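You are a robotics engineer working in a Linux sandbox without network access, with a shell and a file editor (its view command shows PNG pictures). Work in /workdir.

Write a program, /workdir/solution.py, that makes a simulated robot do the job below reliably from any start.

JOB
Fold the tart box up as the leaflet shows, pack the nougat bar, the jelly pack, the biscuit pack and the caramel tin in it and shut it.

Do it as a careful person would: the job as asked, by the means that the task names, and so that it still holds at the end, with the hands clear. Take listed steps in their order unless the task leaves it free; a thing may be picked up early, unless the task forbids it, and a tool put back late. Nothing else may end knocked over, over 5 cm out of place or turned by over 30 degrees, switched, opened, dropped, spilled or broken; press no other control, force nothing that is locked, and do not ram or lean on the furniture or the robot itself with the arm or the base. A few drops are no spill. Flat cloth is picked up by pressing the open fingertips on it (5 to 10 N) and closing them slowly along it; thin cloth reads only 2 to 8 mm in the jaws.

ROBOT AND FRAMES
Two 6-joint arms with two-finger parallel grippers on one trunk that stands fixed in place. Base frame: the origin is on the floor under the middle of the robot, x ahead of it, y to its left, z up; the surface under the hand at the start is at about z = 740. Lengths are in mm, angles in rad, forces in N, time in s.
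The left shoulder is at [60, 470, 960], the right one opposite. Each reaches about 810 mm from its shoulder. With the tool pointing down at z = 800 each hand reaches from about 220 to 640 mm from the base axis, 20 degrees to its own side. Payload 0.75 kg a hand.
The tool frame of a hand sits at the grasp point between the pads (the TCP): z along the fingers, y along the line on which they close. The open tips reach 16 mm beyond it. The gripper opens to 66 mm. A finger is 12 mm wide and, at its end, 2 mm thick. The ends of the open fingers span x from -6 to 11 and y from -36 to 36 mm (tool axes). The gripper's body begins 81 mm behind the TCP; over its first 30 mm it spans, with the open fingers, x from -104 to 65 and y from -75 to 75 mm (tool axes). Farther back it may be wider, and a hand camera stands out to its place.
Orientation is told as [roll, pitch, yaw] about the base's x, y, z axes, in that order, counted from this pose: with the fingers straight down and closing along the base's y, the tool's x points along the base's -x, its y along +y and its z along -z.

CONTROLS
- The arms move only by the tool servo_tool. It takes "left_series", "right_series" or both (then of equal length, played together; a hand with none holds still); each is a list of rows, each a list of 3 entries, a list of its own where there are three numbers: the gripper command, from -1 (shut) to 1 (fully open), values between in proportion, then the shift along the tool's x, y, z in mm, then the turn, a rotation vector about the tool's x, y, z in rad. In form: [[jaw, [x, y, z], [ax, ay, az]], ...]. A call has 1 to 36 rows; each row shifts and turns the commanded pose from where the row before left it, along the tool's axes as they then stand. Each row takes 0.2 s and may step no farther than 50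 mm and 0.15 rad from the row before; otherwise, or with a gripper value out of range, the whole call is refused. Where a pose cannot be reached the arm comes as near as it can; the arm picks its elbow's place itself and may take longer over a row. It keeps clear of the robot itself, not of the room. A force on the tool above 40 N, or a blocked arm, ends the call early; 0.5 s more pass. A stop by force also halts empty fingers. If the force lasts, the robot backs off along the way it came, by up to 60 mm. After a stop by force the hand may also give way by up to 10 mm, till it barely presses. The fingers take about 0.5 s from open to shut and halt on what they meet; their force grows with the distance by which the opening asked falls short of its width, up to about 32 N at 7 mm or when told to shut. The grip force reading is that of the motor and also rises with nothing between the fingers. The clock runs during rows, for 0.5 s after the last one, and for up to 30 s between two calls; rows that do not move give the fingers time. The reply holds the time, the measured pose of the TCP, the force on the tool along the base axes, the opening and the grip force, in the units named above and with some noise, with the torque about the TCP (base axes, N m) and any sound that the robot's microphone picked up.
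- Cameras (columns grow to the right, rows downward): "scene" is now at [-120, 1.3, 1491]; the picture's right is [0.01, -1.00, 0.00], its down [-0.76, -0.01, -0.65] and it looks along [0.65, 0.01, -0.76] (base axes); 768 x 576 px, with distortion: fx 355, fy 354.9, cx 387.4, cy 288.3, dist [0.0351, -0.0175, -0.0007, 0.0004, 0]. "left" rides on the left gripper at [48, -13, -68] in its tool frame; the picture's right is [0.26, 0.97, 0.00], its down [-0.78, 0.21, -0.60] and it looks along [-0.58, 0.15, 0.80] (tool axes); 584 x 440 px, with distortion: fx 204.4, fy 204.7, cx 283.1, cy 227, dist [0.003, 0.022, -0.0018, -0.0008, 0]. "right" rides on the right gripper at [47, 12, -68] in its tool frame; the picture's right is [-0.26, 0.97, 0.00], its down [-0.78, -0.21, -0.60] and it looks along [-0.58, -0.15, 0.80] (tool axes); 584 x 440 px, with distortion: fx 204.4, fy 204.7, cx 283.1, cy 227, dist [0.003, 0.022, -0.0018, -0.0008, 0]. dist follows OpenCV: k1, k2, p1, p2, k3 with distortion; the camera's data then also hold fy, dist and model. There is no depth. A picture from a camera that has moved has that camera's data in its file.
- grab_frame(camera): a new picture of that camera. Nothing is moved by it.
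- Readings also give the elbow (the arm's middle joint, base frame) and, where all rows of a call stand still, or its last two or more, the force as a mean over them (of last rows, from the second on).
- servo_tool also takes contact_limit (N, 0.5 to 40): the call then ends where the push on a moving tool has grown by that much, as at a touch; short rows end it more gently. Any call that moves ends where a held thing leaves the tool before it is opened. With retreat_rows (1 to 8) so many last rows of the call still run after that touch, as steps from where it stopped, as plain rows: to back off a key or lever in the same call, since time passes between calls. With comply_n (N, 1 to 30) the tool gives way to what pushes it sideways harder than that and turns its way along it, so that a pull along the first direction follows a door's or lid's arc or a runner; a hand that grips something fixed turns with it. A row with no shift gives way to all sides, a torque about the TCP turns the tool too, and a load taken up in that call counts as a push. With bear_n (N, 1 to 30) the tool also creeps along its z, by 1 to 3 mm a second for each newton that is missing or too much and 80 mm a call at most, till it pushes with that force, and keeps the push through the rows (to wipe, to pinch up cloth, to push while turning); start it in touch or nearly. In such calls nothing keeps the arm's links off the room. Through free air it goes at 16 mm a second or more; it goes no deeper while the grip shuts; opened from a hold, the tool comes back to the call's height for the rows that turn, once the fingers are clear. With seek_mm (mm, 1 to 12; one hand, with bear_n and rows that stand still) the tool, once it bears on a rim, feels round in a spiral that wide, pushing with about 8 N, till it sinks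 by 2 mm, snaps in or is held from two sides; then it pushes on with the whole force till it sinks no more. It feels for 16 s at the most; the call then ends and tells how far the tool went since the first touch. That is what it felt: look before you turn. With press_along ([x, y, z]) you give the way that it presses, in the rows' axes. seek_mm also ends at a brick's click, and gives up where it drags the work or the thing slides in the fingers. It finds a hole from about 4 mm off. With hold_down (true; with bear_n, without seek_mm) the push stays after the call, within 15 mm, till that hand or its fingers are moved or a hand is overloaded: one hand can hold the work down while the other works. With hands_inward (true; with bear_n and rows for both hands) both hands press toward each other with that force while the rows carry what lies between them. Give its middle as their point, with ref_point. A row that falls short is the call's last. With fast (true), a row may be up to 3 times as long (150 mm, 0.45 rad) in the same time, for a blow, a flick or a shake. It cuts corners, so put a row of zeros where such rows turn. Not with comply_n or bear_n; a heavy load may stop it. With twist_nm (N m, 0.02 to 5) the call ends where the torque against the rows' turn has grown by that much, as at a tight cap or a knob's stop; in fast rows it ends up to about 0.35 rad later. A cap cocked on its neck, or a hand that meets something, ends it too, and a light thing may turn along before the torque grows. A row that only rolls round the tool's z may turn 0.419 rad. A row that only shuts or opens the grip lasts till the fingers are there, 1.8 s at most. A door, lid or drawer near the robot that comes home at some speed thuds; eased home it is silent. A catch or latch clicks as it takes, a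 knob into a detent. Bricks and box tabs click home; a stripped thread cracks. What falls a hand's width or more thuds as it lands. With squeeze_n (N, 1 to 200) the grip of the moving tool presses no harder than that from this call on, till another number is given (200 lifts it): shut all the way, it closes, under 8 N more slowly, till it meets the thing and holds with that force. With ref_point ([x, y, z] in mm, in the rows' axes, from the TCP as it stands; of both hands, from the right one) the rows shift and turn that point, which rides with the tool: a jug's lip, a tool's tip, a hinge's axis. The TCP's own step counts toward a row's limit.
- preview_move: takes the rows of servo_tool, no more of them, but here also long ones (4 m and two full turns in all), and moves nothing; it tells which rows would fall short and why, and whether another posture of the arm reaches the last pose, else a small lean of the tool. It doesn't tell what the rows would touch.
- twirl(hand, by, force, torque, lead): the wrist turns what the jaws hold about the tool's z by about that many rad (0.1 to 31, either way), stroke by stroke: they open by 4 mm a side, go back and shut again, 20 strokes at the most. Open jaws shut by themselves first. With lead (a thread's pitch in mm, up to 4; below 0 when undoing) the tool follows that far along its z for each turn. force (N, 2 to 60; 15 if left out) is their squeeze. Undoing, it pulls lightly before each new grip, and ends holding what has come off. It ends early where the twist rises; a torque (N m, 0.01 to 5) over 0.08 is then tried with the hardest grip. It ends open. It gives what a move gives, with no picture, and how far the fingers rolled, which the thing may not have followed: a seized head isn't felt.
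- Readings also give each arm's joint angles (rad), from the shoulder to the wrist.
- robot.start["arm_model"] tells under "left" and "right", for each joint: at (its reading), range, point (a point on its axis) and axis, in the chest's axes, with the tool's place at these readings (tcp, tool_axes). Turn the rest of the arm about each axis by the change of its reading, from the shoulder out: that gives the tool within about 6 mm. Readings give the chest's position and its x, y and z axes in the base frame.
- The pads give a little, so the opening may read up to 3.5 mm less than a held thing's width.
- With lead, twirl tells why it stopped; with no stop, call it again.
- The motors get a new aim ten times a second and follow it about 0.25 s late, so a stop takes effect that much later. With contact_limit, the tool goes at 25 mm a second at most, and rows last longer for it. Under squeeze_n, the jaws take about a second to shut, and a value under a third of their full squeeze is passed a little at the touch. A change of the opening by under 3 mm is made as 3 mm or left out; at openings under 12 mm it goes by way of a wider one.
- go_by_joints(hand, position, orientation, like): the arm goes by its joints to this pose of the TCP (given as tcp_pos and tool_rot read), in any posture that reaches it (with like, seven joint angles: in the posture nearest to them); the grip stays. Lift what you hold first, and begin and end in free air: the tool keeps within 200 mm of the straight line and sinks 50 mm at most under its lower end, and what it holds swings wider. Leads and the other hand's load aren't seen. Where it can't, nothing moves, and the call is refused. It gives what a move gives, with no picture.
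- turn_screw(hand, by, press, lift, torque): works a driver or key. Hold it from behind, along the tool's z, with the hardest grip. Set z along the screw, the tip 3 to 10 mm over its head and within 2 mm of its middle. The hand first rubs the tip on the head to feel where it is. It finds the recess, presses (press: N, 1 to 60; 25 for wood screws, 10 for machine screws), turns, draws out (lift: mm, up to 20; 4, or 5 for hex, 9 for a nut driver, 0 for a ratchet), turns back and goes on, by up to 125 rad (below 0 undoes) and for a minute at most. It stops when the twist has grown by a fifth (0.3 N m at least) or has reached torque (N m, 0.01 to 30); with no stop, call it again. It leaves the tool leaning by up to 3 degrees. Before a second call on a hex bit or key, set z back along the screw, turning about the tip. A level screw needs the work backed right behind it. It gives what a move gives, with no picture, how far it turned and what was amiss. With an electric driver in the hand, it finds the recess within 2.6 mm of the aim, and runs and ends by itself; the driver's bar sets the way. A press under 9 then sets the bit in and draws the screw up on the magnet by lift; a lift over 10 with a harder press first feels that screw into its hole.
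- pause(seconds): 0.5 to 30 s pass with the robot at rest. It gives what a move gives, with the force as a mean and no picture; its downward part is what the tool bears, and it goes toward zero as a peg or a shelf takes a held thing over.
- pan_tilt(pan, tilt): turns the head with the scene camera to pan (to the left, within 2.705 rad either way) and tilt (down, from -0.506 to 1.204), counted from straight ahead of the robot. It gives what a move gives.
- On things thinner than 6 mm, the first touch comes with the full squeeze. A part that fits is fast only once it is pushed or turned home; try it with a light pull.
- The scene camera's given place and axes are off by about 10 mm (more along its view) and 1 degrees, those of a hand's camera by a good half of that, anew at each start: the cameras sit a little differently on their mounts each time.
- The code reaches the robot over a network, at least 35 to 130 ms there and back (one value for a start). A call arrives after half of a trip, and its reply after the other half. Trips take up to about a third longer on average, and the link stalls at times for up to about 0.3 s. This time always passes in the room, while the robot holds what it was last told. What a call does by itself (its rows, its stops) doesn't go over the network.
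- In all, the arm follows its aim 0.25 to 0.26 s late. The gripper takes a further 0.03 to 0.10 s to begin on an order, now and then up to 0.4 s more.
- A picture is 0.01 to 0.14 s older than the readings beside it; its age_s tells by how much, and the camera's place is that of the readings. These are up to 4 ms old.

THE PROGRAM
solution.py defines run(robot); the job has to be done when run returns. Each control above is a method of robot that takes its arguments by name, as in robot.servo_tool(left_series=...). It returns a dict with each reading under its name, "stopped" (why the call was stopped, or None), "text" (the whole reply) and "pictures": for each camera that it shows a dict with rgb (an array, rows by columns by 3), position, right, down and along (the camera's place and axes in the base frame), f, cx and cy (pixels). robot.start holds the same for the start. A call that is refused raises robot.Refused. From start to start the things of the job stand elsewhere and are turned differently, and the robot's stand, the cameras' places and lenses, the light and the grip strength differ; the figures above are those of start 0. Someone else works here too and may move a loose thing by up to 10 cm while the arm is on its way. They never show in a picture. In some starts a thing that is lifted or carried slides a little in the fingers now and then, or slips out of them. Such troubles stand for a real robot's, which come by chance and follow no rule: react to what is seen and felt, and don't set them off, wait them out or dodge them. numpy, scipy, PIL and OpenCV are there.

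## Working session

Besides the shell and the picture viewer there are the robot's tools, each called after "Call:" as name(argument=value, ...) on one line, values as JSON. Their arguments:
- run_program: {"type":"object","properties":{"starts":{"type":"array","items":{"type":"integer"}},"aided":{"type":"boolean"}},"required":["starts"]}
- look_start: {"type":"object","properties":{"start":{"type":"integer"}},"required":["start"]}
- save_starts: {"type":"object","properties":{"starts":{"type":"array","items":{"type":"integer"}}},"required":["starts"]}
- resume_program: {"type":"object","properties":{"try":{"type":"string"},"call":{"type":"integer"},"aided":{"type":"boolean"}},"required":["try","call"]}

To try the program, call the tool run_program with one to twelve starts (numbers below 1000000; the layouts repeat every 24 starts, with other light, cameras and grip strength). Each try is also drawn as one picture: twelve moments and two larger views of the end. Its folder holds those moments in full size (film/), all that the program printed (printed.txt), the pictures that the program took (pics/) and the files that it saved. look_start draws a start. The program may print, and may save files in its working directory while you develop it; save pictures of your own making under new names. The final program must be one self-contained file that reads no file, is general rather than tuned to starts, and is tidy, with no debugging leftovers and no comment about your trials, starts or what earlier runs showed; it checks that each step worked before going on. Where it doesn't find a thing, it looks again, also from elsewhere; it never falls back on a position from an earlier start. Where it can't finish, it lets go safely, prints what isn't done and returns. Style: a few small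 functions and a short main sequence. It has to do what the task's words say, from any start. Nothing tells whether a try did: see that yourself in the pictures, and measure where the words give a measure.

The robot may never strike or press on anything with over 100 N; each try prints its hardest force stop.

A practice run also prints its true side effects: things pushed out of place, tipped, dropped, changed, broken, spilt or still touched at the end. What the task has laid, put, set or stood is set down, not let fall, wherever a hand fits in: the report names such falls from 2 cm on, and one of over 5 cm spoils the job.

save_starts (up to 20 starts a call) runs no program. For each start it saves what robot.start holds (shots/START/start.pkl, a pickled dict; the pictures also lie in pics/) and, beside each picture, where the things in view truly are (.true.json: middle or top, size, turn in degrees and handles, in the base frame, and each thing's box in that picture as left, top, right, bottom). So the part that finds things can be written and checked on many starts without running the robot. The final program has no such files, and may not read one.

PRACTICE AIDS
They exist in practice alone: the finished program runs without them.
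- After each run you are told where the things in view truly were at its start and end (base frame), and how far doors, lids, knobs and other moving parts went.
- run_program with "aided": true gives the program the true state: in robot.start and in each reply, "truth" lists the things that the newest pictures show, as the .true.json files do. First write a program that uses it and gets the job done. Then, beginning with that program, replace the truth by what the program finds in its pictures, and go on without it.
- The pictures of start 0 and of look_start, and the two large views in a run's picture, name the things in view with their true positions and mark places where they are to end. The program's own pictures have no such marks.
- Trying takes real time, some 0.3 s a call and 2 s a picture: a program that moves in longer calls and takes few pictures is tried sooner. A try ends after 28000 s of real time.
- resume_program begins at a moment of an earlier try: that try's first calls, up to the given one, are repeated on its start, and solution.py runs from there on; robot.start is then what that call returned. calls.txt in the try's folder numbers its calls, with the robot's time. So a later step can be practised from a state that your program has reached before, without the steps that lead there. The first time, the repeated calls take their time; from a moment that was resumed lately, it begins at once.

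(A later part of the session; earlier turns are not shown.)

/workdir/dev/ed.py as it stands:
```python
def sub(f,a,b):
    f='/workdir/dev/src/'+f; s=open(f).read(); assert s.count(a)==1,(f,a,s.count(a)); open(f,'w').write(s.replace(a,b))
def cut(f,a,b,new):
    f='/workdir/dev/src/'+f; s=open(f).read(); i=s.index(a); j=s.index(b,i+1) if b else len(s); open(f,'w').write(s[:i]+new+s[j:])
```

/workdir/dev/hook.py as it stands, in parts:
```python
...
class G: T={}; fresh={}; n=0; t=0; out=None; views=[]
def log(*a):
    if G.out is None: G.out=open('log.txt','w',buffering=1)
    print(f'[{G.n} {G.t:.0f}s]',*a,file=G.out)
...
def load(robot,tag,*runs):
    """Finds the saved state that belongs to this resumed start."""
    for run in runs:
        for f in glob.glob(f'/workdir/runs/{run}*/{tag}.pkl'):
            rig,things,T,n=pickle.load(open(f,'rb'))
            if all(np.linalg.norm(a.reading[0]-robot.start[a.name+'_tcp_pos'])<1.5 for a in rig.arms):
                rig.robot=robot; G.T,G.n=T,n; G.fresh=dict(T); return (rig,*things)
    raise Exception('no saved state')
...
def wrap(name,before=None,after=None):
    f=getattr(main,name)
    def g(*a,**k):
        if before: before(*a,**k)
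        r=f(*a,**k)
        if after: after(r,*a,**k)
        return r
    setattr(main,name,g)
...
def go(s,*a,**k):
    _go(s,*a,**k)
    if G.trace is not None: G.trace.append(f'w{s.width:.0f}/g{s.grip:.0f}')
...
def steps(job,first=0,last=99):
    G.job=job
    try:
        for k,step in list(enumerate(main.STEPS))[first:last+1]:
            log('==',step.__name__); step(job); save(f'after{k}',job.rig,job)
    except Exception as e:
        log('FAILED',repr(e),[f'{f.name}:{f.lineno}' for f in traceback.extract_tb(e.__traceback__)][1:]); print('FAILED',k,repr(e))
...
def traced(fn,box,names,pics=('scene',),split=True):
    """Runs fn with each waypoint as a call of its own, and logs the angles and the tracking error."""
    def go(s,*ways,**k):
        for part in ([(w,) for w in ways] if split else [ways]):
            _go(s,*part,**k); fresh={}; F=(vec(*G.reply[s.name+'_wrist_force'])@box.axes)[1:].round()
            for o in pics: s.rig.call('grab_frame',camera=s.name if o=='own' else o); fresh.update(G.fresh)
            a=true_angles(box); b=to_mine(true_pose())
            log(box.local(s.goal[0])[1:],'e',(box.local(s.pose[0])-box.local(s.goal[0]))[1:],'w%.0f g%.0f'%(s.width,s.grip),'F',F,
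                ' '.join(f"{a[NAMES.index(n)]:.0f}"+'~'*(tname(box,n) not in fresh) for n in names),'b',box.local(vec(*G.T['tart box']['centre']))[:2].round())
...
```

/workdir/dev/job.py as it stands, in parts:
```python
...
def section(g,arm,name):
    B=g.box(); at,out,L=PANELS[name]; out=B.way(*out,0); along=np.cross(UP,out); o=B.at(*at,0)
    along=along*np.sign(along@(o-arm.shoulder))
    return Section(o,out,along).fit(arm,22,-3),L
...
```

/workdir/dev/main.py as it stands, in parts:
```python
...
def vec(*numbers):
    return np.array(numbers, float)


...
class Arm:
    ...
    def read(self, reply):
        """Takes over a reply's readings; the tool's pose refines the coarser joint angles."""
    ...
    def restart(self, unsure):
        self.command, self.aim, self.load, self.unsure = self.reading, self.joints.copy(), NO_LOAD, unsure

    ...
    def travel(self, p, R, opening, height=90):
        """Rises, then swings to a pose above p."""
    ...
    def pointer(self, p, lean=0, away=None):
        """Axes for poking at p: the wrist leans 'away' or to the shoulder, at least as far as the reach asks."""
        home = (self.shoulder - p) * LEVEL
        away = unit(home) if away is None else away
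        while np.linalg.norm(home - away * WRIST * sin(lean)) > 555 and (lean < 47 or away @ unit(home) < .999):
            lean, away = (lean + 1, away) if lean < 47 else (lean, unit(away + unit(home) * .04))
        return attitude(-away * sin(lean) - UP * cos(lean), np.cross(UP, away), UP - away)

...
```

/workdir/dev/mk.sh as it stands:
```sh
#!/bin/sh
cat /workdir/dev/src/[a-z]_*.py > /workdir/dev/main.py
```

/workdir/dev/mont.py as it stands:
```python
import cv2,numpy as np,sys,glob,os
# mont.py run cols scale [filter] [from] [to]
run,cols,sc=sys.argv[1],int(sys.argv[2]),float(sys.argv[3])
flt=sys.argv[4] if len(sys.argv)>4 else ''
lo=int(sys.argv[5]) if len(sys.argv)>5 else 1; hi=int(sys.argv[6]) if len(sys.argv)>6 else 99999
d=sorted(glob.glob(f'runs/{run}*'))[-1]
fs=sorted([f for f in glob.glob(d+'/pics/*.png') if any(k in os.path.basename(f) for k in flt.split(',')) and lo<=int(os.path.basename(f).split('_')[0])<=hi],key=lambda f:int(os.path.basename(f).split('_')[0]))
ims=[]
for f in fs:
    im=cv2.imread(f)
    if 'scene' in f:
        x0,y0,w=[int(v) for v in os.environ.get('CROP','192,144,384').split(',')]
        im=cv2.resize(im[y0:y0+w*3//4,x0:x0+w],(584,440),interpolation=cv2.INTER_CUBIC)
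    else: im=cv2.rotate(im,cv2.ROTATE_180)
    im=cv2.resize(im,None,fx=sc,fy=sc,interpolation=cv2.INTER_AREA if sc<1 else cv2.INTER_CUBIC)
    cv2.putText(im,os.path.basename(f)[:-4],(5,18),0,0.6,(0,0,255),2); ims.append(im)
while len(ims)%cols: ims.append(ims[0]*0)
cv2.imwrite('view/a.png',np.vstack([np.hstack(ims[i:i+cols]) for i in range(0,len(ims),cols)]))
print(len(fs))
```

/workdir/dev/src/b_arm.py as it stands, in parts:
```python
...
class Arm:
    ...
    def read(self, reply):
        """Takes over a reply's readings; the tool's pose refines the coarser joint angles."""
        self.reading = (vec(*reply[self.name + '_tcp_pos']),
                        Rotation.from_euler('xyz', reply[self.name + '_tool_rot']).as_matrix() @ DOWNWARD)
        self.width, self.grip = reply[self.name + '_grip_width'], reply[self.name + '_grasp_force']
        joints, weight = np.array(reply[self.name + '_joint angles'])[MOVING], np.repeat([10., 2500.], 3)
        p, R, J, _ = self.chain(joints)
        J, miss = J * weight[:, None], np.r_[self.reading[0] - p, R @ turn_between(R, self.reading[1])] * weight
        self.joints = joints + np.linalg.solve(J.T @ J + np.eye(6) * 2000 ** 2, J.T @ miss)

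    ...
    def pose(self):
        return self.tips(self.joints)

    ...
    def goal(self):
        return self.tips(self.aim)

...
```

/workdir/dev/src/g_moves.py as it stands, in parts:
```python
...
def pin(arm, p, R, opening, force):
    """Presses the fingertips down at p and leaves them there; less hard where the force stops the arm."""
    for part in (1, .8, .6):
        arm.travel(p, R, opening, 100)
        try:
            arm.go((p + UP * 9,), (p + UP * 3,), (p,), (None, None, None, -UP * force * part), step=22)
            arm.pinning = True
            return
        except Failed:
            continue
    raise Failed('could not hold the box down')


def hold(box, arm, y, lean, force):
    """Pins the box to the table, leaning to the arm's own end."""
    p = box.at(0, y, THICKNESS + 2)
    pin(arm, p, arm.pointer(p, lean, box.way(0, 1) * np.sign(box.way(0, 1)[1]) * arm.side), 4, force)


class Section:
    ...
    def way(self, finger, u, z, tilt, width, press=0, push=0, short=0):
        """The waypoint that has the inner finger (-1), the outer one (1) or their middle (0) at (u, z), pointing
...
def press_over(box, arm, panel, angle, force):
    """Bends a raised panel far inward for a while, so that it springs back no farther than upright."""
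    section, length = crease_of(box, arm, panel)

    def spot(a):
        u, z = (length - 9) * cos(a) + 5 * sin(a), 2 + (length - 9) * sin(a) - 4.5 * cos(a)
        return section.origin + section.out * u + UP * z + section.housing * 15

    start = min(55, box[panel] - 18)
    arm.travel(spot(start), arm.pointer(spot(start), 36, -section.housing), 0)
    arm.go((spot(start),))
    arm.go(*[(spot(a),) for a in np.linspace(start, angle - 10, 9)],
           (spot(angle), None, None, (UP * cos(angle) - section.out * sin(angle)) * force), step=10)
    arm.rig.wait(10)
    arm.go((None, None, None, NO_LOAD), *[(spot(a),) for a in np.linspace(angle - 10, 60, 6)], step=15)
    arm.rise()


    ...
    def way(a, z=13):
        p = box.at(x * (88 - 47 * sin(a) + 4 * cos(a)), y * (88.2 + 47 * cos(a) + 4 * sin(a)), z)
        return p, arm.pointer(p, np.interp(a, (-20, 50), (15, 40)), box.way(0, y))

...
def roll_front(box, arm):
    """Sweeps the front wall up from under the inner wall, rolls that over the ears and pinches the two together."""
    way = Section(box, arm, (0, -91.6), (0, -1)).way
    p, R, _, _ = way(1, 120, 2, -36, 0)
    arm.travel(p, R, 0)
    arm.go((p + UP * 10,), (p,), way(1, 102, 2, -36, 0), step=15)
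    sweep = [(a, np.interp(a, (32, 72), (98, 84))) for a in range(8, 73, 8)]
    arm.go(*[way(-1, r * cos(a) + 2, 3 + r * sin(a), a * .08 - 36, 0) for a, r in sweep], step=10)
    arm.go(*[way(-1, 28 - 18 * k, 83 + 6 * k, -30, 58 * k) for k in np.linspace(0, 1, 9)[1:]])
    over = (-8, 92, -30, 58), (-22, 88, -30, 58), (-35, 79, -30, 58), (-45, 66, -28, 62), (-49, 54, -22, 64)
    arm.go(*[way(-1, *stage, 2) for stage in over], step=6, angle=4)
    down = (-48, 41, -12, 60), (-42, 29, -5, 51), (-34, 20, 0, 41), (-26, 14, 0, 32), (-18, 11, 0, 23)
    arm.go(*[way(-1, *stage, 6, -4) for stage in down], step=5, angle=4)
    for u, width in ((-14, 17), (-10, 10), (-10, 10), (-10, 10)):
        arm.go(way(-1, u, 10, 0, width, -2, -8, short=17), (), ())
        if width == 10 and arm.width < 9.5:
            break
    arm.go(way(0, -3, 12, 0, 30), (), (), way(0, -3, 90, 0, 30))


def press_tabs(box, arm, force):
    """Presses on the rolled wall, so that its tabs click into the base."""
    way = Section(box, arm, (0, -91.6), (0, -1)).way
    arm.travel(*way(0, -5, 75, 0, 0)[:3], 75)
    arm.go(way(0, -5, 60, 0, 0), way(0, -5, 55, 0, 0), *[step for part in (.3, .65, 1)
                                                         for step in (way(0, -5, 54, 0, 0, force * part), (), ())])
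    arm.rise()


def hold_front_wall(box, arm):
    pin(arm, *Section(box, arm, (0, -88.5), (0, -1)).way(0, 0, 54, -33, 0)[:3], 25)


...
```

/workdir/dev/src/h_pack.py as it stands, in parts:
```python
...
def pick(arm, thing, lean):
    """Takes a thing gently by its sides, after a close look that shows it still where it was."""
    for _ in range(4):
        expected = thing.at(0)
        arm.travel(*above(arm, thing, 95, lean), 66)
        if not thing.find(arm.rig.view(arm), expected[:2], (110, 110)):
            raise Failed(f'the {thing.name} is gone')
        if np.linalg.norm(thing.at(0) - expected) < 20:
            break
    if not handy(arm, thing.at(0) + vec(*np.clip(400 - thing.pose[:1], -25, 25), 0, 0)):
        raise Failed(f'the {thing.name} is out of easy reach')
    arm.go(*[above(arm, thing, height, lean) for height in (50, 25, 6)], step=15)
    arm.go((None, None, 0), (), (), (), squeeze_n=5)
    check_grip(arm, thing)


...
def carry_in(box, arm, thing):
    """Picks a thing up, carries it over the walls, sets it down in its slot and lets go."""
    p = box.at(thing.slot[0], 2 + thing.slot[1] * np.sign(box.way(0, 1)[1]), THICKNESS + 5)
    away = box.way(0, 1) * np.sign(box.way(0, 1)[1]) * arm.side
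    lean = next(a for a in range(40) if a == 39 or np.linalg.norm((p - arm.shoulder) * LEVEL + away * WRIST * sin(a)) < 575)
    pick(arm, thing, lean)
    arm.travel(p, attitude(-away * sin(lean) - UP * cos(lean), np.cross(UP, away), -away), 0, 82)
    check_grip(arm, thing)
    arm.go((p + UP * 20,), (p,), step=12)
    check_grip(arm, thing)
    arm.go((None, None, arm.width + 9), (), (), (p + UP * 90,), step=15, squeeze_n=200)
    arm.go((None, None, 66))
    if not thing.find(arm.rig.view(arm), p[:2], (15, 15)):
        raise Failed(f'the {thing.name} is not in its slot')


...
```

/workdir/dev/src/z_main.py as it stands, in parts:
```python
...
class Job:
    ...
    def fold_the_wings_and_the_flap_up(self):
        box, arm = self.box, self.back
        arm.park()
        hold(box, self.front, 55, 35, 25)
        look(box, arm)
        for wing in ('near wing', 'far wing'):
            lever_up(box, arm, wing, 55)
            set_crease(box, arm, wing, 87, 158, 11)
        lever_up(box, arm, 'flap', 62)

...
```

```bash
cd /workdir; cat runs/088_start0/log.txt | sed 's/ [0-9]*s\]/]/; s/  */ /g' | cut -c1-120; rm -f view/a.png; python3 dev/mont.py 088 3 0.75 left 1 999; ls runs/088_start0/pics | grep left.png | tr '\n' ' '; grep -v grab runs/087_start0/calls.txt | sed -n '/^37[0-9]/,/^390/p' | head -14 | tr '\n' ';'
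```

```text
[386] [-86.6 60. ] e [-1.4 -4.6] w0 g24 F [ 2. 14.] 90 70 108 b [-1. 1.]
[389] [-86.6 55. ] e [-1.3 0.2] w0 g24 F [-2. 20.] 90 70 108 b [-1. 1.]
[392] [-86.6 54. ] e [-1.3 1.1] w0 g24 F [-4. 23.] 90 70 108 b [-1. 1.]
[395] [-86.6 54. ] e [-1.1 1. ] w0 g24 F [-3. 30.] 90 70 108 b [-1. 1.]
[398] [-86.6 54. ] e [-1.3 1. ] w0 g24 F [-3. 37.] 90 70 108 b [-1. 1.]
[401] [-86.6 54. ] e [-1.3 1. ] w0 g24 F [-6. 36.] 90 70 108 b [-1. 1.]
[402] !! ['stopped in row 1 (right hand): the force on the tool passed its limit at 41 N (the readings are from after th
6
427_left.png 430_left.png 433_left.png 436_left.png 439_left.png 442_left.png 371 567.9 s servo_tool;376 568.9 s servo_tool;377 572.3 s servo_tool;378 574.2 s servo_tool;382 576.8 s servo_tool;383 580.5 s servo_tool;384 581.5 s servo_tool;385 585.1 s servo_tool;386 587.9 s servo_tool;390 592.1 s servo_tool;
```

View /workdir/view/a.png

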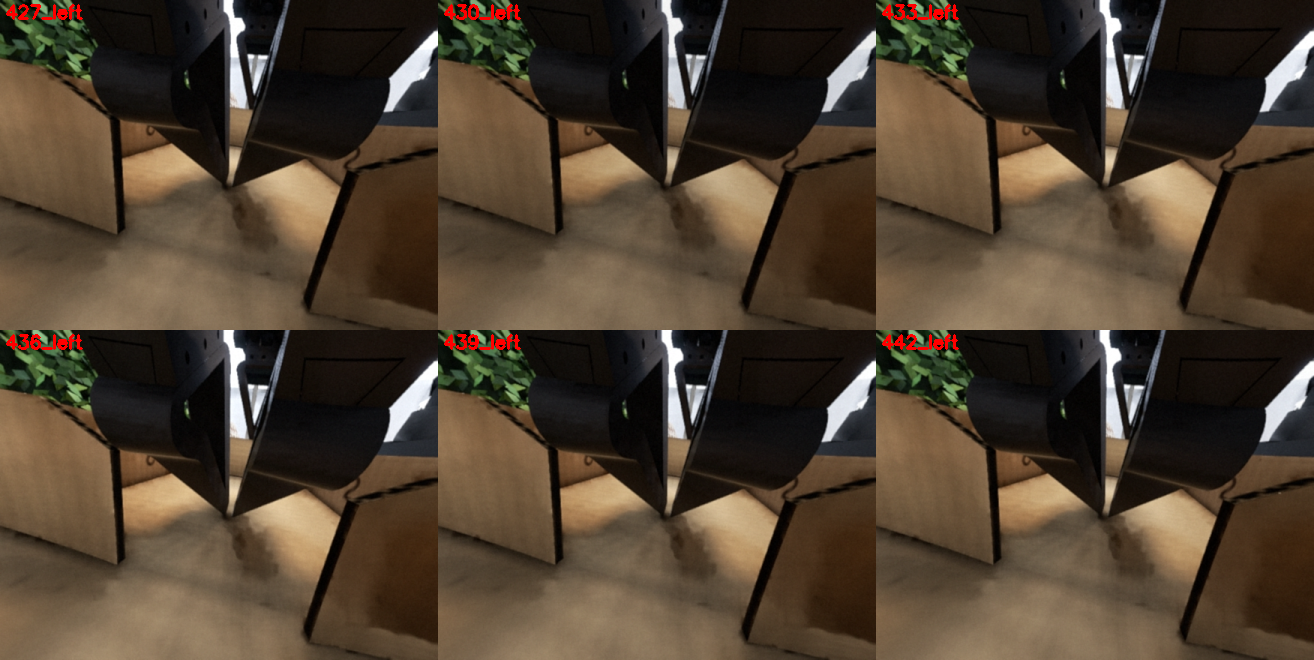

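```bash
cd /workdir; for f in $(grep -l "pinch" runs/0[5-7]*/printed.txt | tail -4); do echo $f; grep -i "pinch\|tilt\|open\|press\|click\|above\|down\| in " $f | sed 's/  */ /g' | cut -c1-130 | tail -12; done
```

```text
runs/065_start21/printed.txt
[159] open 63 0~ 19 91 87 88 87 e [2. 0.] w 55.9 F [-0. 5.] box [432.0, 66.0, 741.0]
 !! 169 ['stopped in row 2 (left hand): the held thing left the tool; the commanded pose is now the measured one']
[172] pinch 89 0~ 65 91 90 90 90 e [5. 3.] w 18.7 F [6. 8.] box [433.0, 66.0, 741.0]
[175] down 89 94 67 91 90 90~ 90~ e [4. 7.] w 18.5 F [ 4. 21.] box [433.0, 66.0, 741.0]
SAVED pinched call 175
runs/066_start21/printed.txt
[166] pinch 90 0~ 109 91 90 90 90 e [-3. 2.] w 8.3 F [ 1. 15.] box [432.0, 67.0, 741.0]
[170] tilt -5 90 72 108 91 90 90 90 e [-1. 0.] w 8.8 F [ 7. -4.] box [432.0, 67.0, 741.0]
[172] tilt -10 90 71 108 91 90 90 90 e [-0. -0.] w 10.9 F [ 9. -8.] box [432.0, 67.0, 741.0]
[174] tilt -15 90 70 109 91 90 90 90 e [ 1. -1.] w 15.1 F [12. -8.] box [432.0, 67.0, 741.0]
SAVED pinched call 174
runs/067_start21/printed.txt
[161] in 89 0~ 63 91 90 90 90 e [3. 3.] w 23.9 F [11. 15.] box [432.0, 67.0, 741.0]
[163] pinch 90 70 103 91 90 90 90 e [1. 3.] w 15.1 F [-2. 18.] box [432.0, 67.0, 741.0]
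[165] open 90 70 109 91 90 90 90 e [1. 1.] w 29.6 F [ 5. -5.] box [432.0, 67.0, 741.0]
[167] above 90 70 108 91 90 90 90 e [-0. 2.] w 0.0 F [1. 9.] box [432.0, 67.0, 741.0]
[169] press 8 90 70 108 91 90 90 90 e [-0. 3.] w 0.0 F [-5. 13.] box [432.0, 67.0, 741.0]
[171] press 16 90 70 108 91 90 90 90 e [-0. 3.] w 0.0 F [-4. 22.] box [432.0, 67.0, 741.0]
[173] press 24 90 70 108 91 90 90 90 e [-0. 3.] w 0.0 F [ 1. 31.] box [432.0, 67.0, 741.0]
runs/068_start21/printed.txt
[161] in 89 0~ 63 91 90 90 90 e [3. 3.] w 23.9 F [11. 15.] box [432.0, 67.0, 741.0]
[162] pinch 90 0~ 109 91 90 90 90 e [-3. 3.] w 8.3 F [ 6. 11.] box [432.0, 67.0, 741.0]
[163] pinch 90 0~ 108 91 90 90 90 e [-2. 2.] w 8.3 F [ 9. 13.] box [432.0, 67.0, 741.0]
[165] open 90 75 104 91 90 90 90 e [-0. 2.] w 30.4 F [ 8. -5.] box [432.0, 67.0, 741.0]
[167] above 90 76 103 91 90 90 90 e [1. 2.] w 0.0 F [1. 4.] box [432.0, 67.0, 741.0]
 !! 168 ['heard: click, click']
[169] press 8 90 81 98 91 90 90 90 e [1. 1.] w 0.0 F [-7. 9.] box [432.0, 67.0, 741.0]
[171] press 16 90 82 97 91 90 90 90 e [1. 1.] w 0.0 F [-2. 16.] box [432.0, 67.0, 741.0]
[173] press 24 89 88 91 91 90 90 90 e [1. 1.] w 0.0 F [-0. 20.] box [432.0, 67.0, 741.0]
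```

```bash
cd /workdir/dev; python3 - <<'E'
from ed import *
cut('g_moves.py','    for u, width in ((-14, 17)','def press_tabs','''    for u, width in ((-14, 17), (-10, 10), (-10, 10), (-10, 10)):
        arm.go(way(-1, u, 12, 0, width, -2, -8, short=17), (), ())
        if width == 10 and arm.width < 9.5:
            break
    arm.go(way(-1, -9, 12, 0, 10, short=10), (), way(-1, -9, 5, 0, 10, 22, short=10), (), (), squeeze_n=11)
    arm.go((), (), squeeze_n=6)
    arm.go(way(0, -3, 8, 0, 30), (), (), way(0, -3, 90, 0, 30), squeeze_n=200)


''')
sub('z_main.py','87, 158, 11)','86, 153, 8)')
sub('h_pack.py','''    arm.go((None, None, 0), (), (), (), squeeze_n=5)
''','''    arm.go((None, None, min(66, thing.width + 14)), ())
    for _ in range(6):
        before = arm.width
        arm.go((None, None, 0), (), (), (), squeeze_n=4)
        if arm.width > before - .5:
            break
''')
E
sh mk.sh; cd ..;  cat > solution.py <<'E'
import sys; sys.path.insert(0,'/workdir/dev')
from hook import *
main.look=truth_look
_rf=main.roll_front
main.roll_front=lambda box,arm: traced(lambda:_rf(box,arm),box,['front wall','wall top','inner wall'],split=False)
def run(robot):
    rig,job=load(robot,'after3','085'); steps(job,4)
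E
```

```text
(no output)
```

Call:
resume_program(try="085_start0", call=251, aided=true)

```text
start 0: the program ran to its end; ended at 636 s after 116 calls; force stops 1, the hardest at 45 N; side effects: tart box is still touched; picture: runs/089_start0/film.png
truly, at the start (base frame, mm): tart box middle [458.0, 90.0, 741.0], turned 4.0 degrees; nougat bar middle [407.0, 524.0, 749.0], turned -177.0 degrees; tart box inside top [458.0, 92.0, 743.0], turned 4.0 degrees; jelly pack middle [594.0, 523.0, 749.0], turned -63.0 degrees; biscuit pack middle [632.0, -351.0, 749.0], turned 68.0 degrees; caramel tin middle [473.0, -312.0, 749.0], turned 2.0 degrees; tart box left back ear middle [339.0, 199.0, 741.0], turned to 0.0 degrees (shut 90.0, open 0.0); tart box left lid wing middle [341.0, 315.0, 741.0], turned to 0.0 degrees (shut 90.0, open 0.0); tart box back wall middle [450.0, 207.0, 741.0], turned to -0.0 degrees (shut 90.0, open 0.0); tart box lid middle [443.0, 319.0, 741.0], turned to 0.0 degrees (shut 90.0, open 0.0); tart box left front ear middle [354.0, -35.0, 741.0], turned to -0.0 degrees (shut 90.0, open 0.0); tart box inner wall middle [470.0, -84.0, 741.0], turned to 0.0 degrees (shut 90.0, open 0.0); tart box wall top middle [468.0, -56.0, 741.0], turned to -0.0 degrees (shut 90.0, open 0.0); tart box front wall middle [466.0, -27.0, 741.0], turned to -0.0 degrees (shut 90.0, open 0.0); tart box left side middle [346.0, 82.0, 741.0], turned to 0.0 degrees (shut 90.0, open 0.0); tart box lid flap middle [435.0, 426.0, 741.0], turned to 0.0 degrees (shut 90.0, open 0.0)
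truly, at the end (base frame, mm): tart box middle [450.0, -121.0, 741.0], turned -26.0 degrees; nougat bar middle [407.0, 524.0, 749.0], turned -177.0 degrees; jelly pack middle [490.0, 521.0, 749.0], turned -62.0 degrees; biscuit pack middle [491.0, -446.0, 749.0], turned 60.0 degrees; caramel tin middle [402.0, -375.0, 749.0], turned -4.0 degrees; tart box left back ear middle [439.0, -12.0, 766.0], turned to 81.0 degrees (shut 90.0, open 0.0); tart box left side middle [373.0, -83.0, 767.0], turned to 91.4 degrees (shut 90.0, open 0.0); tart box back wall middle [502.0, -16.0, 741.0], turned to -0.0 degrees (shut 90.0, open 0.0); tart box left lid wing middle [467.0, 130.0, 756.0], turned to 46.1 degrees (shut 90.0, open 0.0); tart box right back ear middle [542.0, -65.0, 767.0], turned to 84.4 degrees (shut 90.0, open 0.0); tart box right side middle [527.0, -159.0, 767.0], turned to 89.9 degrees (shut 90.0, open 0.0); tart box inner wall middle [412.0, -197.0, 767.0], turned to 86.7 degrees (shut 90.0, open 0.0); tart box wall top middle [410.0, -200.0, 792.0], turned to 92.5 degrees (shut 90.0, open 0.0); tart box front wall middle [409.0, -203.0, 767.0], turned to 89.5 degrees (shut 90.0, open 0.0); tart box lid middle [551.0, 85.0, 741.0], turned to 0.0 degrees (shut 90.0, open 0.0); tart box lid flap middle [599.0, 181.0, 742.0], turned to 0.1 degrees (shut 90.0, open 0.0)
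truly, parts that move: tart box left back ear turns from 90 (shut) to 0 (open) degrees: 0 at the start, 0 to 81.2 on the way, 81 at the end; tart box left lid wing turns from 90 (shut) to 0 (open) degrees: 0 at the start, 0 to 112.4 on the way, 46.1 at the end; tart box back wall turns from 90 (shut) to 0 (open) degrees: -0 at the start, -0 to 0.2 on the way, -0 at the end; tart box lid turns from 90 (shut) to 0 (open) degrees: 0 at the start, -0.2 to 0 on the way, 0 at the end; tart box left front ear turns from 90 (shut) to 0 (open) degrees: -0 at the start, -0 to 95.3 on the way, 89.6 at the end; tart box inner wall turns from 90 (shut) to 0 (open) degrees: 0 at the start, 0 to 109.9 on the way, 86.7 at the end; tart box wall top turns from 90 (shut) to 0 (open) degrees: -0 at the start, -1.2 to 96.5 on the way, 92.5 at the end; tart box front wall turns from 90 (shut) to 0 (open) degrees: -0 at the start, -0.1 to 90.6 on the way, 89.5 at the end
FAILED 5 Failed('could not crease the near wing')
```

```bash
cd /workdir; cat runs/089_start0/log.txt | sed 's/ [0-9]*s\]/]/; s/  */ /g; s/ns[=~].*nbe[=~]8.//; s/fs[=~].*fbe[=~]8.//' | cut -c1-130 | tail -n +12
```

```text
[295] [-86.6 12. ] e [-3.6 1.3] w8 g24 F [0. 6.] 90 70 110 b [-1. -0.]
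[296] !! ['heard: click, click']
[297] [-87.6 5. ] e [-2.5 -2.9] w9 g12 F [-3. 19.] 90 81 100 b [-1. -0.]
[299] [-87.6 5. ] e [-2.6 -2.7] w9 g7 F [5. 3.] 90 81 100 b [-1. -0.]
[301] [-88.6 90. ] e [1.3 0.6] w30 g0 F [ 0. -4.] 90 80 99 b [-1. -0.]
[304] box 427,-82,741 6 t0 fw=90 wt=80 iw=99  
[310] box 427,-82,741 6 t0 fw=90 wt=92 iw=87  
[310] SAVED after4
[310] == fold_the_wings_and_the_flap_up
[318] box 426,-81,741 6 t0 fw=90 wt=92 iw=87  
[326] stroke 0 p0 w62/g9 w62/g14 w60/g13 w55/g8
[329] box 426,-81,741 5 t0 fw=90 wt=92 iw=87  nw=24 
[335] stroke 24 p0 w51/g7 w30/g3
[338] box 426,-81,741 5 t0 fw=90 wt=92 iw=87  nw=57 
[342] !! ['stopped in row 7 (left hand): the force on the tool passed its limit at 45 N (the readings are from after the stop); th
[342] PRINT Trying again to crease the near wing: stopped in row 7 (left hand): the force on the tool passed its limit at 45 N (th
[348] box 433,-89,742 1 t0 fw=90 wt=92 iw=87  nw=57 
[358] box 449,-103,741 -12 t0 fw=90 wt=92 iw=87  nw=44 
[367] box 450,-121,741 -26 t0 fw=90 wt=92 iw=87  nw=46 
[367] FAILED Failed('could not crease the near wing') ['fold_the_wings_and_the_flap_up:1198', 'set_crease:816', 'persist:691']
```

```bash
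cd /workdir/dev; python3 - <<'E'
from ed import *
sub('g_moves.py','''    arm.travel(spot(start), arm.pointer(spot(start), 36, -section.housing), 0)
    arm.go((spot(start),))
''','''    outside = spot(start) + section.out * 12
    arm.travel(outside, arm.pointer(outside, 36, -section.housing), 0)
    arm.go((outside,))
''')
sub('z_main.py','hold(box, self.front, 55, 35, 25)','hold(box, self.front, 65, 35, 25)')
E
sh mk.sh; cd ..;  cat > solution.py <<'E'
import sys; sys.path.insert(0,'/workdir/dev')
from hook import *
main.look=truth_look
def run(robot):
    rig,job=load(robot,'after4','089'); steps(job,5)
E
cat > dev/lg.sh <<'E'
#!/bin/sh
# lg.sh RUN [from-pattern]: short log
for d in /workdir/runs/$1*; do echo "# $d" | sed 's/.*runs.//'; awk -v p="${2:-.}" '$0~p{f=1} f' $d/log.txt | grep -v "SAVED\|held thing left" | sed 's/ [0-9]*s\]/]/; s/  */ /g; s/np.float64//g; s/array//g; s/ (the readings.*//; s/,74[12] / /; s/ t0 / /' | python3 -c "
import sys,re
last={}
for l in sys.stdin:
    l=l.rstrip()
    if '] box ' in l:
        w=l.split(); keep=[]
        for t in w:
            m=re.match(r'([A-Za-z]+)[=~](-?\d+)',t)
            if not m: keep.append(t)
            elif abs(last.get(m[1],0)-int(m[2]))>1: keep.append(t); last[m[1]]=int(m[2])
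        l=' '.join(keep)
    print(l[:${3:-150}])
"; done
E
```

```text
(no output)
```

Call:
resume_program(try="089_start0", call=310, aided=true)

```text
start 0: the program ran to its end; ended at 871 s after 204 calls; force stops 1, the hardest at 44 N; side effects: tart box roll is still touched; tart box flap is still touched; picture: runs/090_start0/film.png
truly, at the start (base frame, mm): tart box middle [458.0, 90.0, 741.0], turned 4.0 degrees; nougat bar middle [407.0, 524.0, 749.0], turned -177.0 degrees; tart box inside top [458.0, 92.0, 743.0], turned 4.0 degrees; jelly pack middle [594.0, 523.0, 749.0], turned -63.0 degrees; biscuit pack middle [632.0, -351.0, 749.0], turned 68.0 degrees; caramel tin middle [473.0, -312.0, 749.0], turned 2.0 degrees; tart box left back ear middle [339.0, 199.0, 741.0], turned to 0.0 degrees (shut 90.0, open 0.0); tart box left lid wing middle [341.0, 315.0, 741.0], turned to 0.0 degrees (shut 90.0, open 0.0); tart box back wall middle [450.0, 207.0, 741.0], turned to -0.0 degrees (shut 90.0, open 0.0); tart box lid middle [443.0, 319.0, 741.0], turned to 0.0 degrees (shut 90.0, open 0.0); tart box left front ear middle [354.0, -35.0, 741.0], turned to -0.0 degrees (shut 90.0, open 0.0); tart box inner wall middle [470.0, -84.0, 741.0], turned to 0.0 degrees (shut 90.0, open 0.0); tart box wall top middle [468.0, -56.0, 741.0], turned to -0.0 degrees (shut 90.0, open 0.0); tart box front wall middle [466.0, -27.0, 741.0], turned to -0.0 degrees (shut 90.0, open 0.0); tart box left side middle [346.0, 82.0, 741.0], turned to 0.0 degrees (shut 90.0, open 0.0); tart box lid flap middle [435.0, 426.0, 741.0], turned to 0.0 degrees (shut 90.0, open 0.0)
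truly, at the end (base frame, mm): tart box middle [428.0, -84.0, 741.0], turned 7.0 degrees; nougat bar middle [444.0, -48.0, 752.0], turned 97.0 degrees; tart box inside top [428.0, -83.0, 743.0], turned 7.0 degrees; jelly pack middle [385.0, -45.0, 752.0], turned -83.0 degrees; biscuit pack middle [399.0, -123.0, 752.0], turned 94.0 degrees; caramel tin middle [467.0, -118.0, 752.0], turned 78.0 degrees; tart box wall top middle [439.0, -172.0, 792.0], turned to 94.3 degrees (shut 90.0, open 0.0); tart box lid flap middle [391.0, 233.0, 764.0], turned to 77.1 degrees (shut 90.0, open 0.0); tart box front wall middle [439.0, -175.0, 767.0], turned to 90.1 degrees (shut 90.0, open 0.0); tart box inner wall middle [438.0, -168.0, 767.0], turned to 84.8 degrees (shut 90.0, open 0.0); tart box lid middle [401.0, 143.0, 743.0], turned to 0.5 degrees (shut 90.0, open 0.0); tart box right lid wing middle [478.0, 155.0, 762.0], turned to 102.0 degrees (shut 90.0, open 0.0); tart box left lid wing middle [321.0, 137.0, 763.0], turned to 93.4 degrees (shut 90.0, open 0.0); tart box left side middle [342.0, -95.0, 767.0], turned to 89.8 degrees (shut 90.0, open 0.0); tart box right side middle [514.0, -74.0, 767.0], turned to 89.8 degrees (shut 90.0, open 0.0); tart box right back ear middle [475.0, 13.0, 767.0], turned to 84.6 degrees (shut 90.0, open 0.0)
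truly, parts that move: tart box left back ear turns from 90 (shut) to 0 (open) degrees: 0 at the start, 0 to 81.2 on the way, 81 at the end; tart box left lid wing turns from 90 (shut) to 0 (open) degrees: 0 at the start, 0 to 157 on the way, 93.4 at the end; tart box back wall turns from 90 (shut) to 0 (open) degrees: -0 at the start, -0 to 0.2 on the way, 0 at the end; tart box lid turns from 90 (shut) to 0 (open) degrees: 0 at the start, 0 to 0.5 on the way, 0.5 at the end; tart box left front ear turns from 90 (shut) to 0 (open) degrees: -0 at the start, -0 to 95.3 on the way, 89.6 at the end; tart box inner wall turns from 90 (shut) to 0 (open) degrees: 0 at the start, 0 to 109.9 on the way, 84.8 at the end; tart box wall top turns from 90 (shut) to 0 (open) degrees: -0 at the start, -1.2 to 96.5 on the way, 94.3 at the end; tart box front wall turns from 90 (shut) to 0 (open) degrees: -0 at the start, -0.1 to 90.6 on the way, 90.1 at the end
FAILED 7 Failed('stopped in row 2 (right hand): the force on the tool passed its limit at 44 N (the readings are from after the stop); the commanded pose is now the measured one')
```

```bash
cd /workdir; sh dev/lg.sh 090
```

```text
090_start0
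[310] == fold_the_wings_and_the_flap_up
[318] box 426,-80 6 fw=90 wt=92 iw=87 ns=91 nfe=90 nbe=81 fs=90 ffe=90 fbe=85
[326] stroke 0 p0 w63/g9 w62/g14 w60/g13 w54/g8
[329] box 426,-81 5 nw=26
[335] stroke 26 p0 w50/g6 w26/g1
[338] box 426,-81 5 nw=59
[348] box 426,-82 5 nw=94
[355] stroke 0 p0 w60/g10 w59/g15 w47/g0
[358] box 426,-82 6 fW=8
[364] stroke 8 p0 w46/g4 w39/g6
[367] box 426,-82 7 fW=25
[373] stroke 25 p0 w40/g5 w34/g6
[376] box 426,-82 7 fW=38
[383] stroke 38 p0 w32/g1 w7/g4 w2/g32
[386] box 426,-83 6 fW=73
[396] box 426,-83 6 fW=102
[404] stroke 0 p0 w57/g9 w56/g14 w55/g12 w51/g8
[407] box 426,-83 6 flap=22
[413] stroke 22 p0 w45/g7 w28/g0
[416] box 426,-83 6 flap=52
[423] stroke 52 p0 w17/g1 w7/g3 w2/g32
[426] box 426,-83 6 flap=74
[426] == pack_the_things
[433] box 426,-83 6
[436] find jelly pack left 0.74 [488. 519.5 120. ] true (([489.1, 521.1, -61.8]), 749.0, 0)
[440] grip jelly pack 44.7 5.5
[442] grip jelly pack 44.4 4.5
[443] grip jelly pack 44.7 5.0
[446] find jelly pack left 0.87 [379.8 -46.4 96. ] true (([379.1, -43.3, -83.8]), 752.0, 0)
[450] find nougat bar left 0.91 [407. 525.5 4. ] true (([ 406.1, 523.8, -176.8]), 749.0, 0)
[454] grip nougat bar 27.3 4.9
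[456] grip nougat bar 27.3 5.1
[457] grip nougat bar 27.3 5.5
[460] find nougat bar left 0.89 [440.7 -52.3 96. ] true (([439.2, -47.1, 96.2]), 752.0, 0)
[464] find biscuit pack right 0.77 [ 493.5 -447. 60. ] true (([ 493.6, -445.9, 60.2]), 749.0, 0)
[468] grip biscuit pack 47.1 4.2
[472] grip biscuit pack 0.0 14.3
[472] PRINT Trying again to pack the biscuit pack: the biscuit pack is not in the fingers
[478] find biscuit pack right 0.80 [ 494.5 -444.5 60. ] true (([ 493.6, -443.9, 60.2]), 749.0, 0)
[482] grip biscuit pack 47.1 4.6
[484] grip biscuit pack 47.1 4.5
[485] grip biscuit pack 47.4 5.0
[488] find biscuit pack right 0.86 [ 388.8 -122.4 92. ] true (([ 388.4, -124.3, 93.2]), 752.0, 0)
[492] find caramel tin right 0.74 [ 406.5 -377.5 0. ] true (([ 404.3, -375.3, -3.8]), 749.0, 0)
[496] grip caramel tin 49.5 4.6
[498] grip caramel tin 49.5 4.0
[499] grip caramel tin 49.5 4.6
[502] find caramel tin right 0.30 [ 469.4 -117.3 0. ] true (([ 467.4, -119. , 78.2]), 752.0, 0)
[503] == shut_the_lid
[506] box 427,-85 7 ns~89
[511] box 428,-84 7
[514] !! ['stopped in row 2 (right hand): the force on the tool passed its limit at 44 N
[514] FAILED Failed('stopped in row 2 (right hand): the force on the tool passed its limit at 44 N
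```

```bash
cd /workdir/dev; python3 - <<'E'
from ed import *
sub('b_arm.py',"        self.width, self.grip = reply[self.name + '_grip_width'], reply[self.name + '_grasp_force']\n","        self.width, self.grip, self.force = (reply[self.name + k] for k in ('_grip_width', '_grasp_force', '_wrist_force'))\n")
sub('g_moves.py','''            arm.pinning = True
''','''            while np.linalg.norm(arm.force) > 30 and arm.load[2] < -10:
                arm.go((None, None, None, arm.load + vec(0, 0, 4, 0, 0, 0)), ())
            arm.pinning = True
''')
sub('g_moves.py','.way(0, 0, 54, -33, 0)[:3], 25)','.way(0, 0, 55, -33, 0)[:3], 23)')
sub('h_pack.py','-away), 0, 82)','-away), 0, 76)')
E
sh mk.sh; cat >> hook.py <<'E'
wrap('pin',after=lambda r,arm,*a:log('pin',arm.name,arm.load[2],np.array(arm.force),arm.pose[0]-arm.goal[0]))
E
cd ..;  cat > solution.py <<'E'
import sys; sys.path.insert(0,'/workdir/dev')
from hook import *
main.look=truth_look
def tr(name,names):
    f=getattr(main,name); setattr(main,name,lambda box,arm: traced(lambda:f(box,arm),box,names,split=False))
for n in ('lift_lid','lower_lid','tuck_flap'): tr(n,['back wall','lid','flap','near wing','far wing'])
def run(robot):
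    rig,job=load(robot,'after6','090'); steps(job,7)
E
```

```text
(no output)
```

Call:
resume_program(try="090_start0", call=503, aided=true)

```text
start 0: the program crashed; ended at 858 s after 0 calls; force stops 0; side effects: gift biscuits was dropped, not set down; biscuit pack was let fall 11 cm into its place; picture: runs/091_start0/film.png
truly, at the start (base frame, mm): tart box middle [458.0, 90.0, 741.0], turned 4.0 degrees; nougat bar middle [407.0, 524.0, 749.0], turned -177.0 degrees; tart box inside top [458.0, 92.0, 743.0], turned 4.0 degrees; jelly pack middle [594.0, 523.0, 749.0], turned -63.0 degrees; biscuit pack middle [632.0, -351.0, 749.0], turned 68.0 degrees; caramel tin middle [473.0, -312.0, 749.0], turned 2.0 degrees; tart box left back ear middle [339.0, 199.0, 741.0], turned to 0.0 degrees (shut 90.0, open 0.0); tart box left lid wing middle [341.0, 315.0, 741.0], turned to 0.0 degrees (shut 90.0, open 0.0); tart box back wall middle [450.0, 207.0, 741.0], turned to -0.0 degrees (shut 90.0, open 0.0); tart box lid middle [443.0, 319.0, 741.0], turned to 0.0 degrees (shut 90.0, open 0.0); tart box left front ear middle [354.0, -35.0, 741.0], turned to -0.0 degrees (shut 90.0, open 0.0); tart box inner wall middle [470.0, -84.0, 741.0], turned to 0.0 degrees (shut 90.0, open 0.0); tart box wall top middle [468.0, -56.0, 741.0], turned to -0.0 degrees (shut 90.0, open 0.0); tart box front wall middle [466.0, -27.0, 741.0], turned to -0.0 degrees (shut 90.0, open 0.0); tart box left side middle [346.0, 82.0, 741.0], turned to 0.0 degrees (shut 90.0, open 0.0); tart box lid flap middle [435.0, 426.0, 741.0], turned to 0.0 degrees (shut 90.0, open 0.0)
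truly, at the end (base frame, mm): tart box middle [427.0, -79.0, 741.0], turned 7.0 degrees; nougat bar middle [443.0, -44.0, 752.0], turned 97.0 degrees; tart box inside top [426.0, -77.0, 743.0], turned 7.0 degrees; jelly pack middle [385.0, -38.0, 752.0], turned -85.0 degrees; biscuit pack middle [374.0, -123.0, 752.0], turned 96.0 degrees; caramel tin middle [467.0, -119.0, 752.0], turned 77.0 degrees; tart box lid flap middle [389.0, 241.0, 762.0], turned to 73.5 degrees (shut 90.0, open 0.0); tart box wall top middle [437.0, -166.0, 792.0], turned to 92.4 degrees (shut 90.0, open 0.0); tart box front wall middle [437.0, -170.0, 767.0], turned to 89.5 degrees (shut 90.0, open 0.0); tart box inner wall middle [436.0, -163.0, 767.0], turned to 86.8 degrees (shut 90.0, open 0.0); tart box left lid wing middle [319.0, 143.0, 761.0], turned to 93.4 degrees (shut 90.0, open 0.0); tart box lid middle [400.0, 149.0, 741.0], turned to -0.0 degrees (shut 90.0, open 0.0); tart box right lid wing middle [477.0, 162.0, 761.0], turned to 102.0 degrees (shut 90.0, open 0.0)
truly, parts that move: tart box left back ear turns from 90 (shut) to 0 (open) degrees: 0 at the start, 0 to 81.1 on the way, 81 at the end; tart box left lid wing turns from 90 (shut) to 0 (open) degrees: 0 at the start, 0 to 157 on the way, 93.4 at the end; tart box back wall turns from 90 (shut) to 0 (open) degrees: -0 at the start, -0 to 0.1 on the way, 0 at the end; tart box lid turns from 90 (shut) to 0 (open) degrees: 0 at the start, -0.2 to 0 on the way, -0 at the end; tart box left front ear turns from 90 (shut) to 0 (open) degrees: -0 at the start, -0 to -0 on the way, -0 at the end; tart box inner wall turns from 90 (shut) to 0 (open) degrees: 0 at the start, 0 to 86.8 on the way, 86.8 at the end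; tart box wall top turns from 90 (shut) to 0 (open) degrees: -0 at the start, -0 to 92.5 on the way, 92.4 at the end; tart box front wall turns from 90 (shut) to 0 (open) degrees: -0 at the start, -0 to 89.5 on the way, 89.5 at the end
Traceback (most recent call last):
  File "solution.py", line 8, in run
    rig,job=load(robot,'after6','090'); steps(job,7)
            ~~~~^^^^^^^^^^^^^^^^^^^^^^
  File "/workdir/dev/hook.py", line 47, in load
    raise Exception('no saved state')
Exception: no saved state
```

```bash
cd /workdir; sh dev/lg.sh 091
```

```text
091_start0
awk: fatal: cannot open file `/workdir/runs/091_start0/log.txt' for reading: No such file or directory
```

```bash
cd /workdir; python3 - <<'E'
s=open('/workdir/dev/hook.py').read()
s=s.replace("    raise Exception('no saved state')","""    rig.robot=robot; G.T,G.n=T,n; G.fresh=dict(T); log('state differs')
    for a in rig.arms: a.read(robot.start); a.restart(True)
    return (rig,*things)""")
open('/workdir/dev/hook.py','w').write(s)
E
```

```text
(no output)
```

Call:
resume_program(try="090_start0", call=503, aided=true)

```text
start 0: the program ran to its end; ended at 947 s after 61 calls; force stops 0; side effects: gift biscuits was dropped, not set down; biscuit pack was let fall 11 cm into its place; picture: runs/092_start0/film.png
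truly, at the start (base frame, mm): tart box middle [458.0, 90.0, 741.0], turned 4.0 degrees; nougat bar middle [407.0, 524.0, 749.0], turned -177.0 degrees; tart box inside top [458.0, 92.0, 743.0], turned 4.0 degrees; jelly pack middle [594.0, 523.0, 749.0], turned -63.0 degrees; biscuit pack middle [632.0, -351.0, 749.0], turned 68.0 degrees; caramel tin middle [473.0, -312.0, 749.0], turned 2.0 degrees; tart box left back ear middle [339.0, 199.0, 741.0], turned to 0.0 degrees (shut 90.0, open 0.0); tart box left lid wing middle [341.0, 315.0, 741.0], turned to 0.0 degrees (shut 90.0, open 0.0); tart box back wall middle [450.0, 207.0, 741.0], turned to -0.0 degrees (shut 90.0, open 0.0); tart box lid middle [443.0, 319.0, 741.0], turned to 0.0 degrees (shut 90.0, open 0.0); tart box left front ear middle [354.0, -35.0, 741.0], turned to -0.0 degrees (shut 90.0, open 0.0); tart box inner wall middle [470.0, -84.0, 741.0], turned to 0.0 degrees (shut 90.0, open 0.0); tart box wall top middle [468.0, -56.0, 741.0], turned to -0.0 degrees (shut 90.0, open 0.0); tart box front wall middle [466.0, -27.0, 741.0], turned to -0.0 degrees (shut 90.0, open 0.0); tart box left side middle [346.0, 82.0, 741.0], turned to 0.0 degrees (shut 90.0, open 0.0); tart box lid flap middle [435.0, 426.0, 741.0], turned to 0.0 degrees (shut 90.0, open 0.0)
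truly, at the end (base frame, mm): tart box middle [430.0, -91.0, 741.0], turned 6.0 degrees; nougat bar middle [448.0, -55.0, 752.0], turned 96.0 degrees; tart box inside top [430.0, -89.0, 743.0], turned 6.0 degrees; jelly pack middle [389.0, -49.0, 752.0], turned -86.0 degrees; biscuit pack middle [377.0, -134.0, 752.0], turned 95.0 degrees; caramel tin middle [470.0, -131.0, 752.0], turned 76.0 degrees; tart box lid flap middle [401.0, 201.0, 846.0], turned to 68.7 degrees (shut 90.0, open 0.0); tart box wall top middle [439.0, -179.0, 792.0], turned to 92.4 degrees (shut 90.0, open 0.0); tart box front wall middle [440.0, -182.0, 767.0], turned to 89.5 degrees (shut 90.0, open 0.0); tart box inner wall middle [439.0, -175.0, 767.0], turned to 86.7 degrees (shut 90.0, open 0.0); tart box left lid wing middle [329.0, 113.0, 804.0], turned to 93.4 degrees (shut 90.0, open 0.0); tart box lid middle [408.0, 127.0, 785.0], turned to 23.2 degrees (shut 90.0, open 0.0)
truly, parts that move: tart box left back ear turns from 90 (shut) to 0 (open) degrees: 0 at the start, 0 to 81.2 on the way, 81.1 at the end; tart box left lid wing turns from 90 (shut) to 0 (open) degrees: 0 at the start, 0 to 93.4 on the way, 93.4 at the end; tart box back wall turns from 90 (shut) to 0 (open) degrees: -0 at the start, -0 to 6.1 on the way, 4.2 at the end; tart box lid turns from 90 (shut) to 0 (open) degrees: 0 at the start, 0 to 77.8 on the way, 23.2 at the end; tart box left front ear turns from 90 (shut) to 0 (open) degrees: -0 at the start, -0 to -0 on the way, -0 at the end; tart box inner wall turns from 90 (shut) to 0 (open) degrees: 0 at the start, 0 to 86.8 on the way, 86.7 at the end; tart box wall top turns from 90 (shut) to 0 (open) degrees: -0 at the start, -0 to 92.4 on the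 way, 92.4 at the end; tart box front wall turns from 90 (shut) to 0 (open) degrees: -0 at the start, -0 to 90.5 on the way, 89.5 at the end
```

```bash
cd /workdir; sh dev/lg.sh 092
```

```text
092_start0
[503] state differs
[503] == shut_the_lid
[506] box 427,-79 7 fw=90 wt=92 iw=87 flap=74 ns~89 nfe~90 nbe~81 nw=93 fs~89 ffe~90 fbe~85 fW=102
[511] pin right -15.0 [-14.1 -3.5 26.1] [-4. -0.4 -2.1]
[514] box 427,-78 7 ns=91
[518] [320.4 24.8] e [-0.9 -4.8] w2 g32 F [5. 4.] -0~ 0 76 93 102 b [-1. 0.]
[520] [230.3 196. ] e [ 3.5 -11.7] w2 g33 F [12. -3.] -0~ 31 49 93 102 b [-0. -0.]
[523] [309.3 75.7] e [-0.3 -5.2] w2 g32 F [-11. -4.] -0~ 8 74 93 102 b [-0. -0.]
[525] [309.8 131.7] e [ 2.8 -8.4] w50 g0 F [ 1. -5.] -0~ 8 74 93 102 b [-0. -0.]
[528] box 428,-78 7 lid=8
[531] [296.6 14. ] e [ 5. -6.1] w0 g25 F [4. 4.] 6 9 74 93 102 b [-1. 0.]
[533] [ 94.6 206.5] e [ 4.1 -11.4] w0 g25 F [ 9. -1.] 6~ 78 74 93 102 b [-0. 0.]
[535] [ -0.9 105.5] e [ 4. -18.2] w0 g25 F [12. 2.] 4 30 74~ 93 102~ b [-0. 0.]
[537] [75.9 55.9] e [ 5.6 -20.5] w66 g0 F [-10. -5.] 4 30 74~ 93 102~ b [-0. 0.]
[539] [73.6 57.8] e [ 6.3 -20.1] w60 g0 F [ 2. -4.] 4 30 74~ 93 102~ b [-0. 0.]
[542] box 429,-78 7 bw=4 lid=30
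[544] [-134.3 190. ] e [-1.2 -9.1] w0 g23 F [ 0. -5.] 4 30 74~ 93 102 b [-1. -1.]
[546] [-76.1 112.8] e [ -1.7 -11.1] w66 g0 F [1. 3.] 4 30 74~ 93 102~ b [-1. -1.]
[548] [-50.4 105.8] e [ -1.9 -10.6] w37 g0 F [-5. -0.] 4 30 74~ 93~ 102 b [-1. -1.]
[550] [-58.9 70.8] e [ -2.8 -10.3] w37 g0 F [1. 4.] 4 30 74~ 93~ 102 b [-1. -1.]
[552] [-75.5 73.2] e [-3.3 -9.1] w65 g0 F [-5. 2.] 4 30 74~ 93 102~ b [ -2. -13.]
[554] [-77.1 46.8] e [ -5.4 -16.9] w65 g0 F [1. 3.] 4 30 74~ 93 102~ b [ -2. -13.]
[557] [-87.1 106.8] e [-2.2 -9.5] w65 g0 F [ 1. -4.] 4 30 74~ 93 102 b [ -2. -13.]
[564] box 430,-91 6 lid=23 flap=69
```

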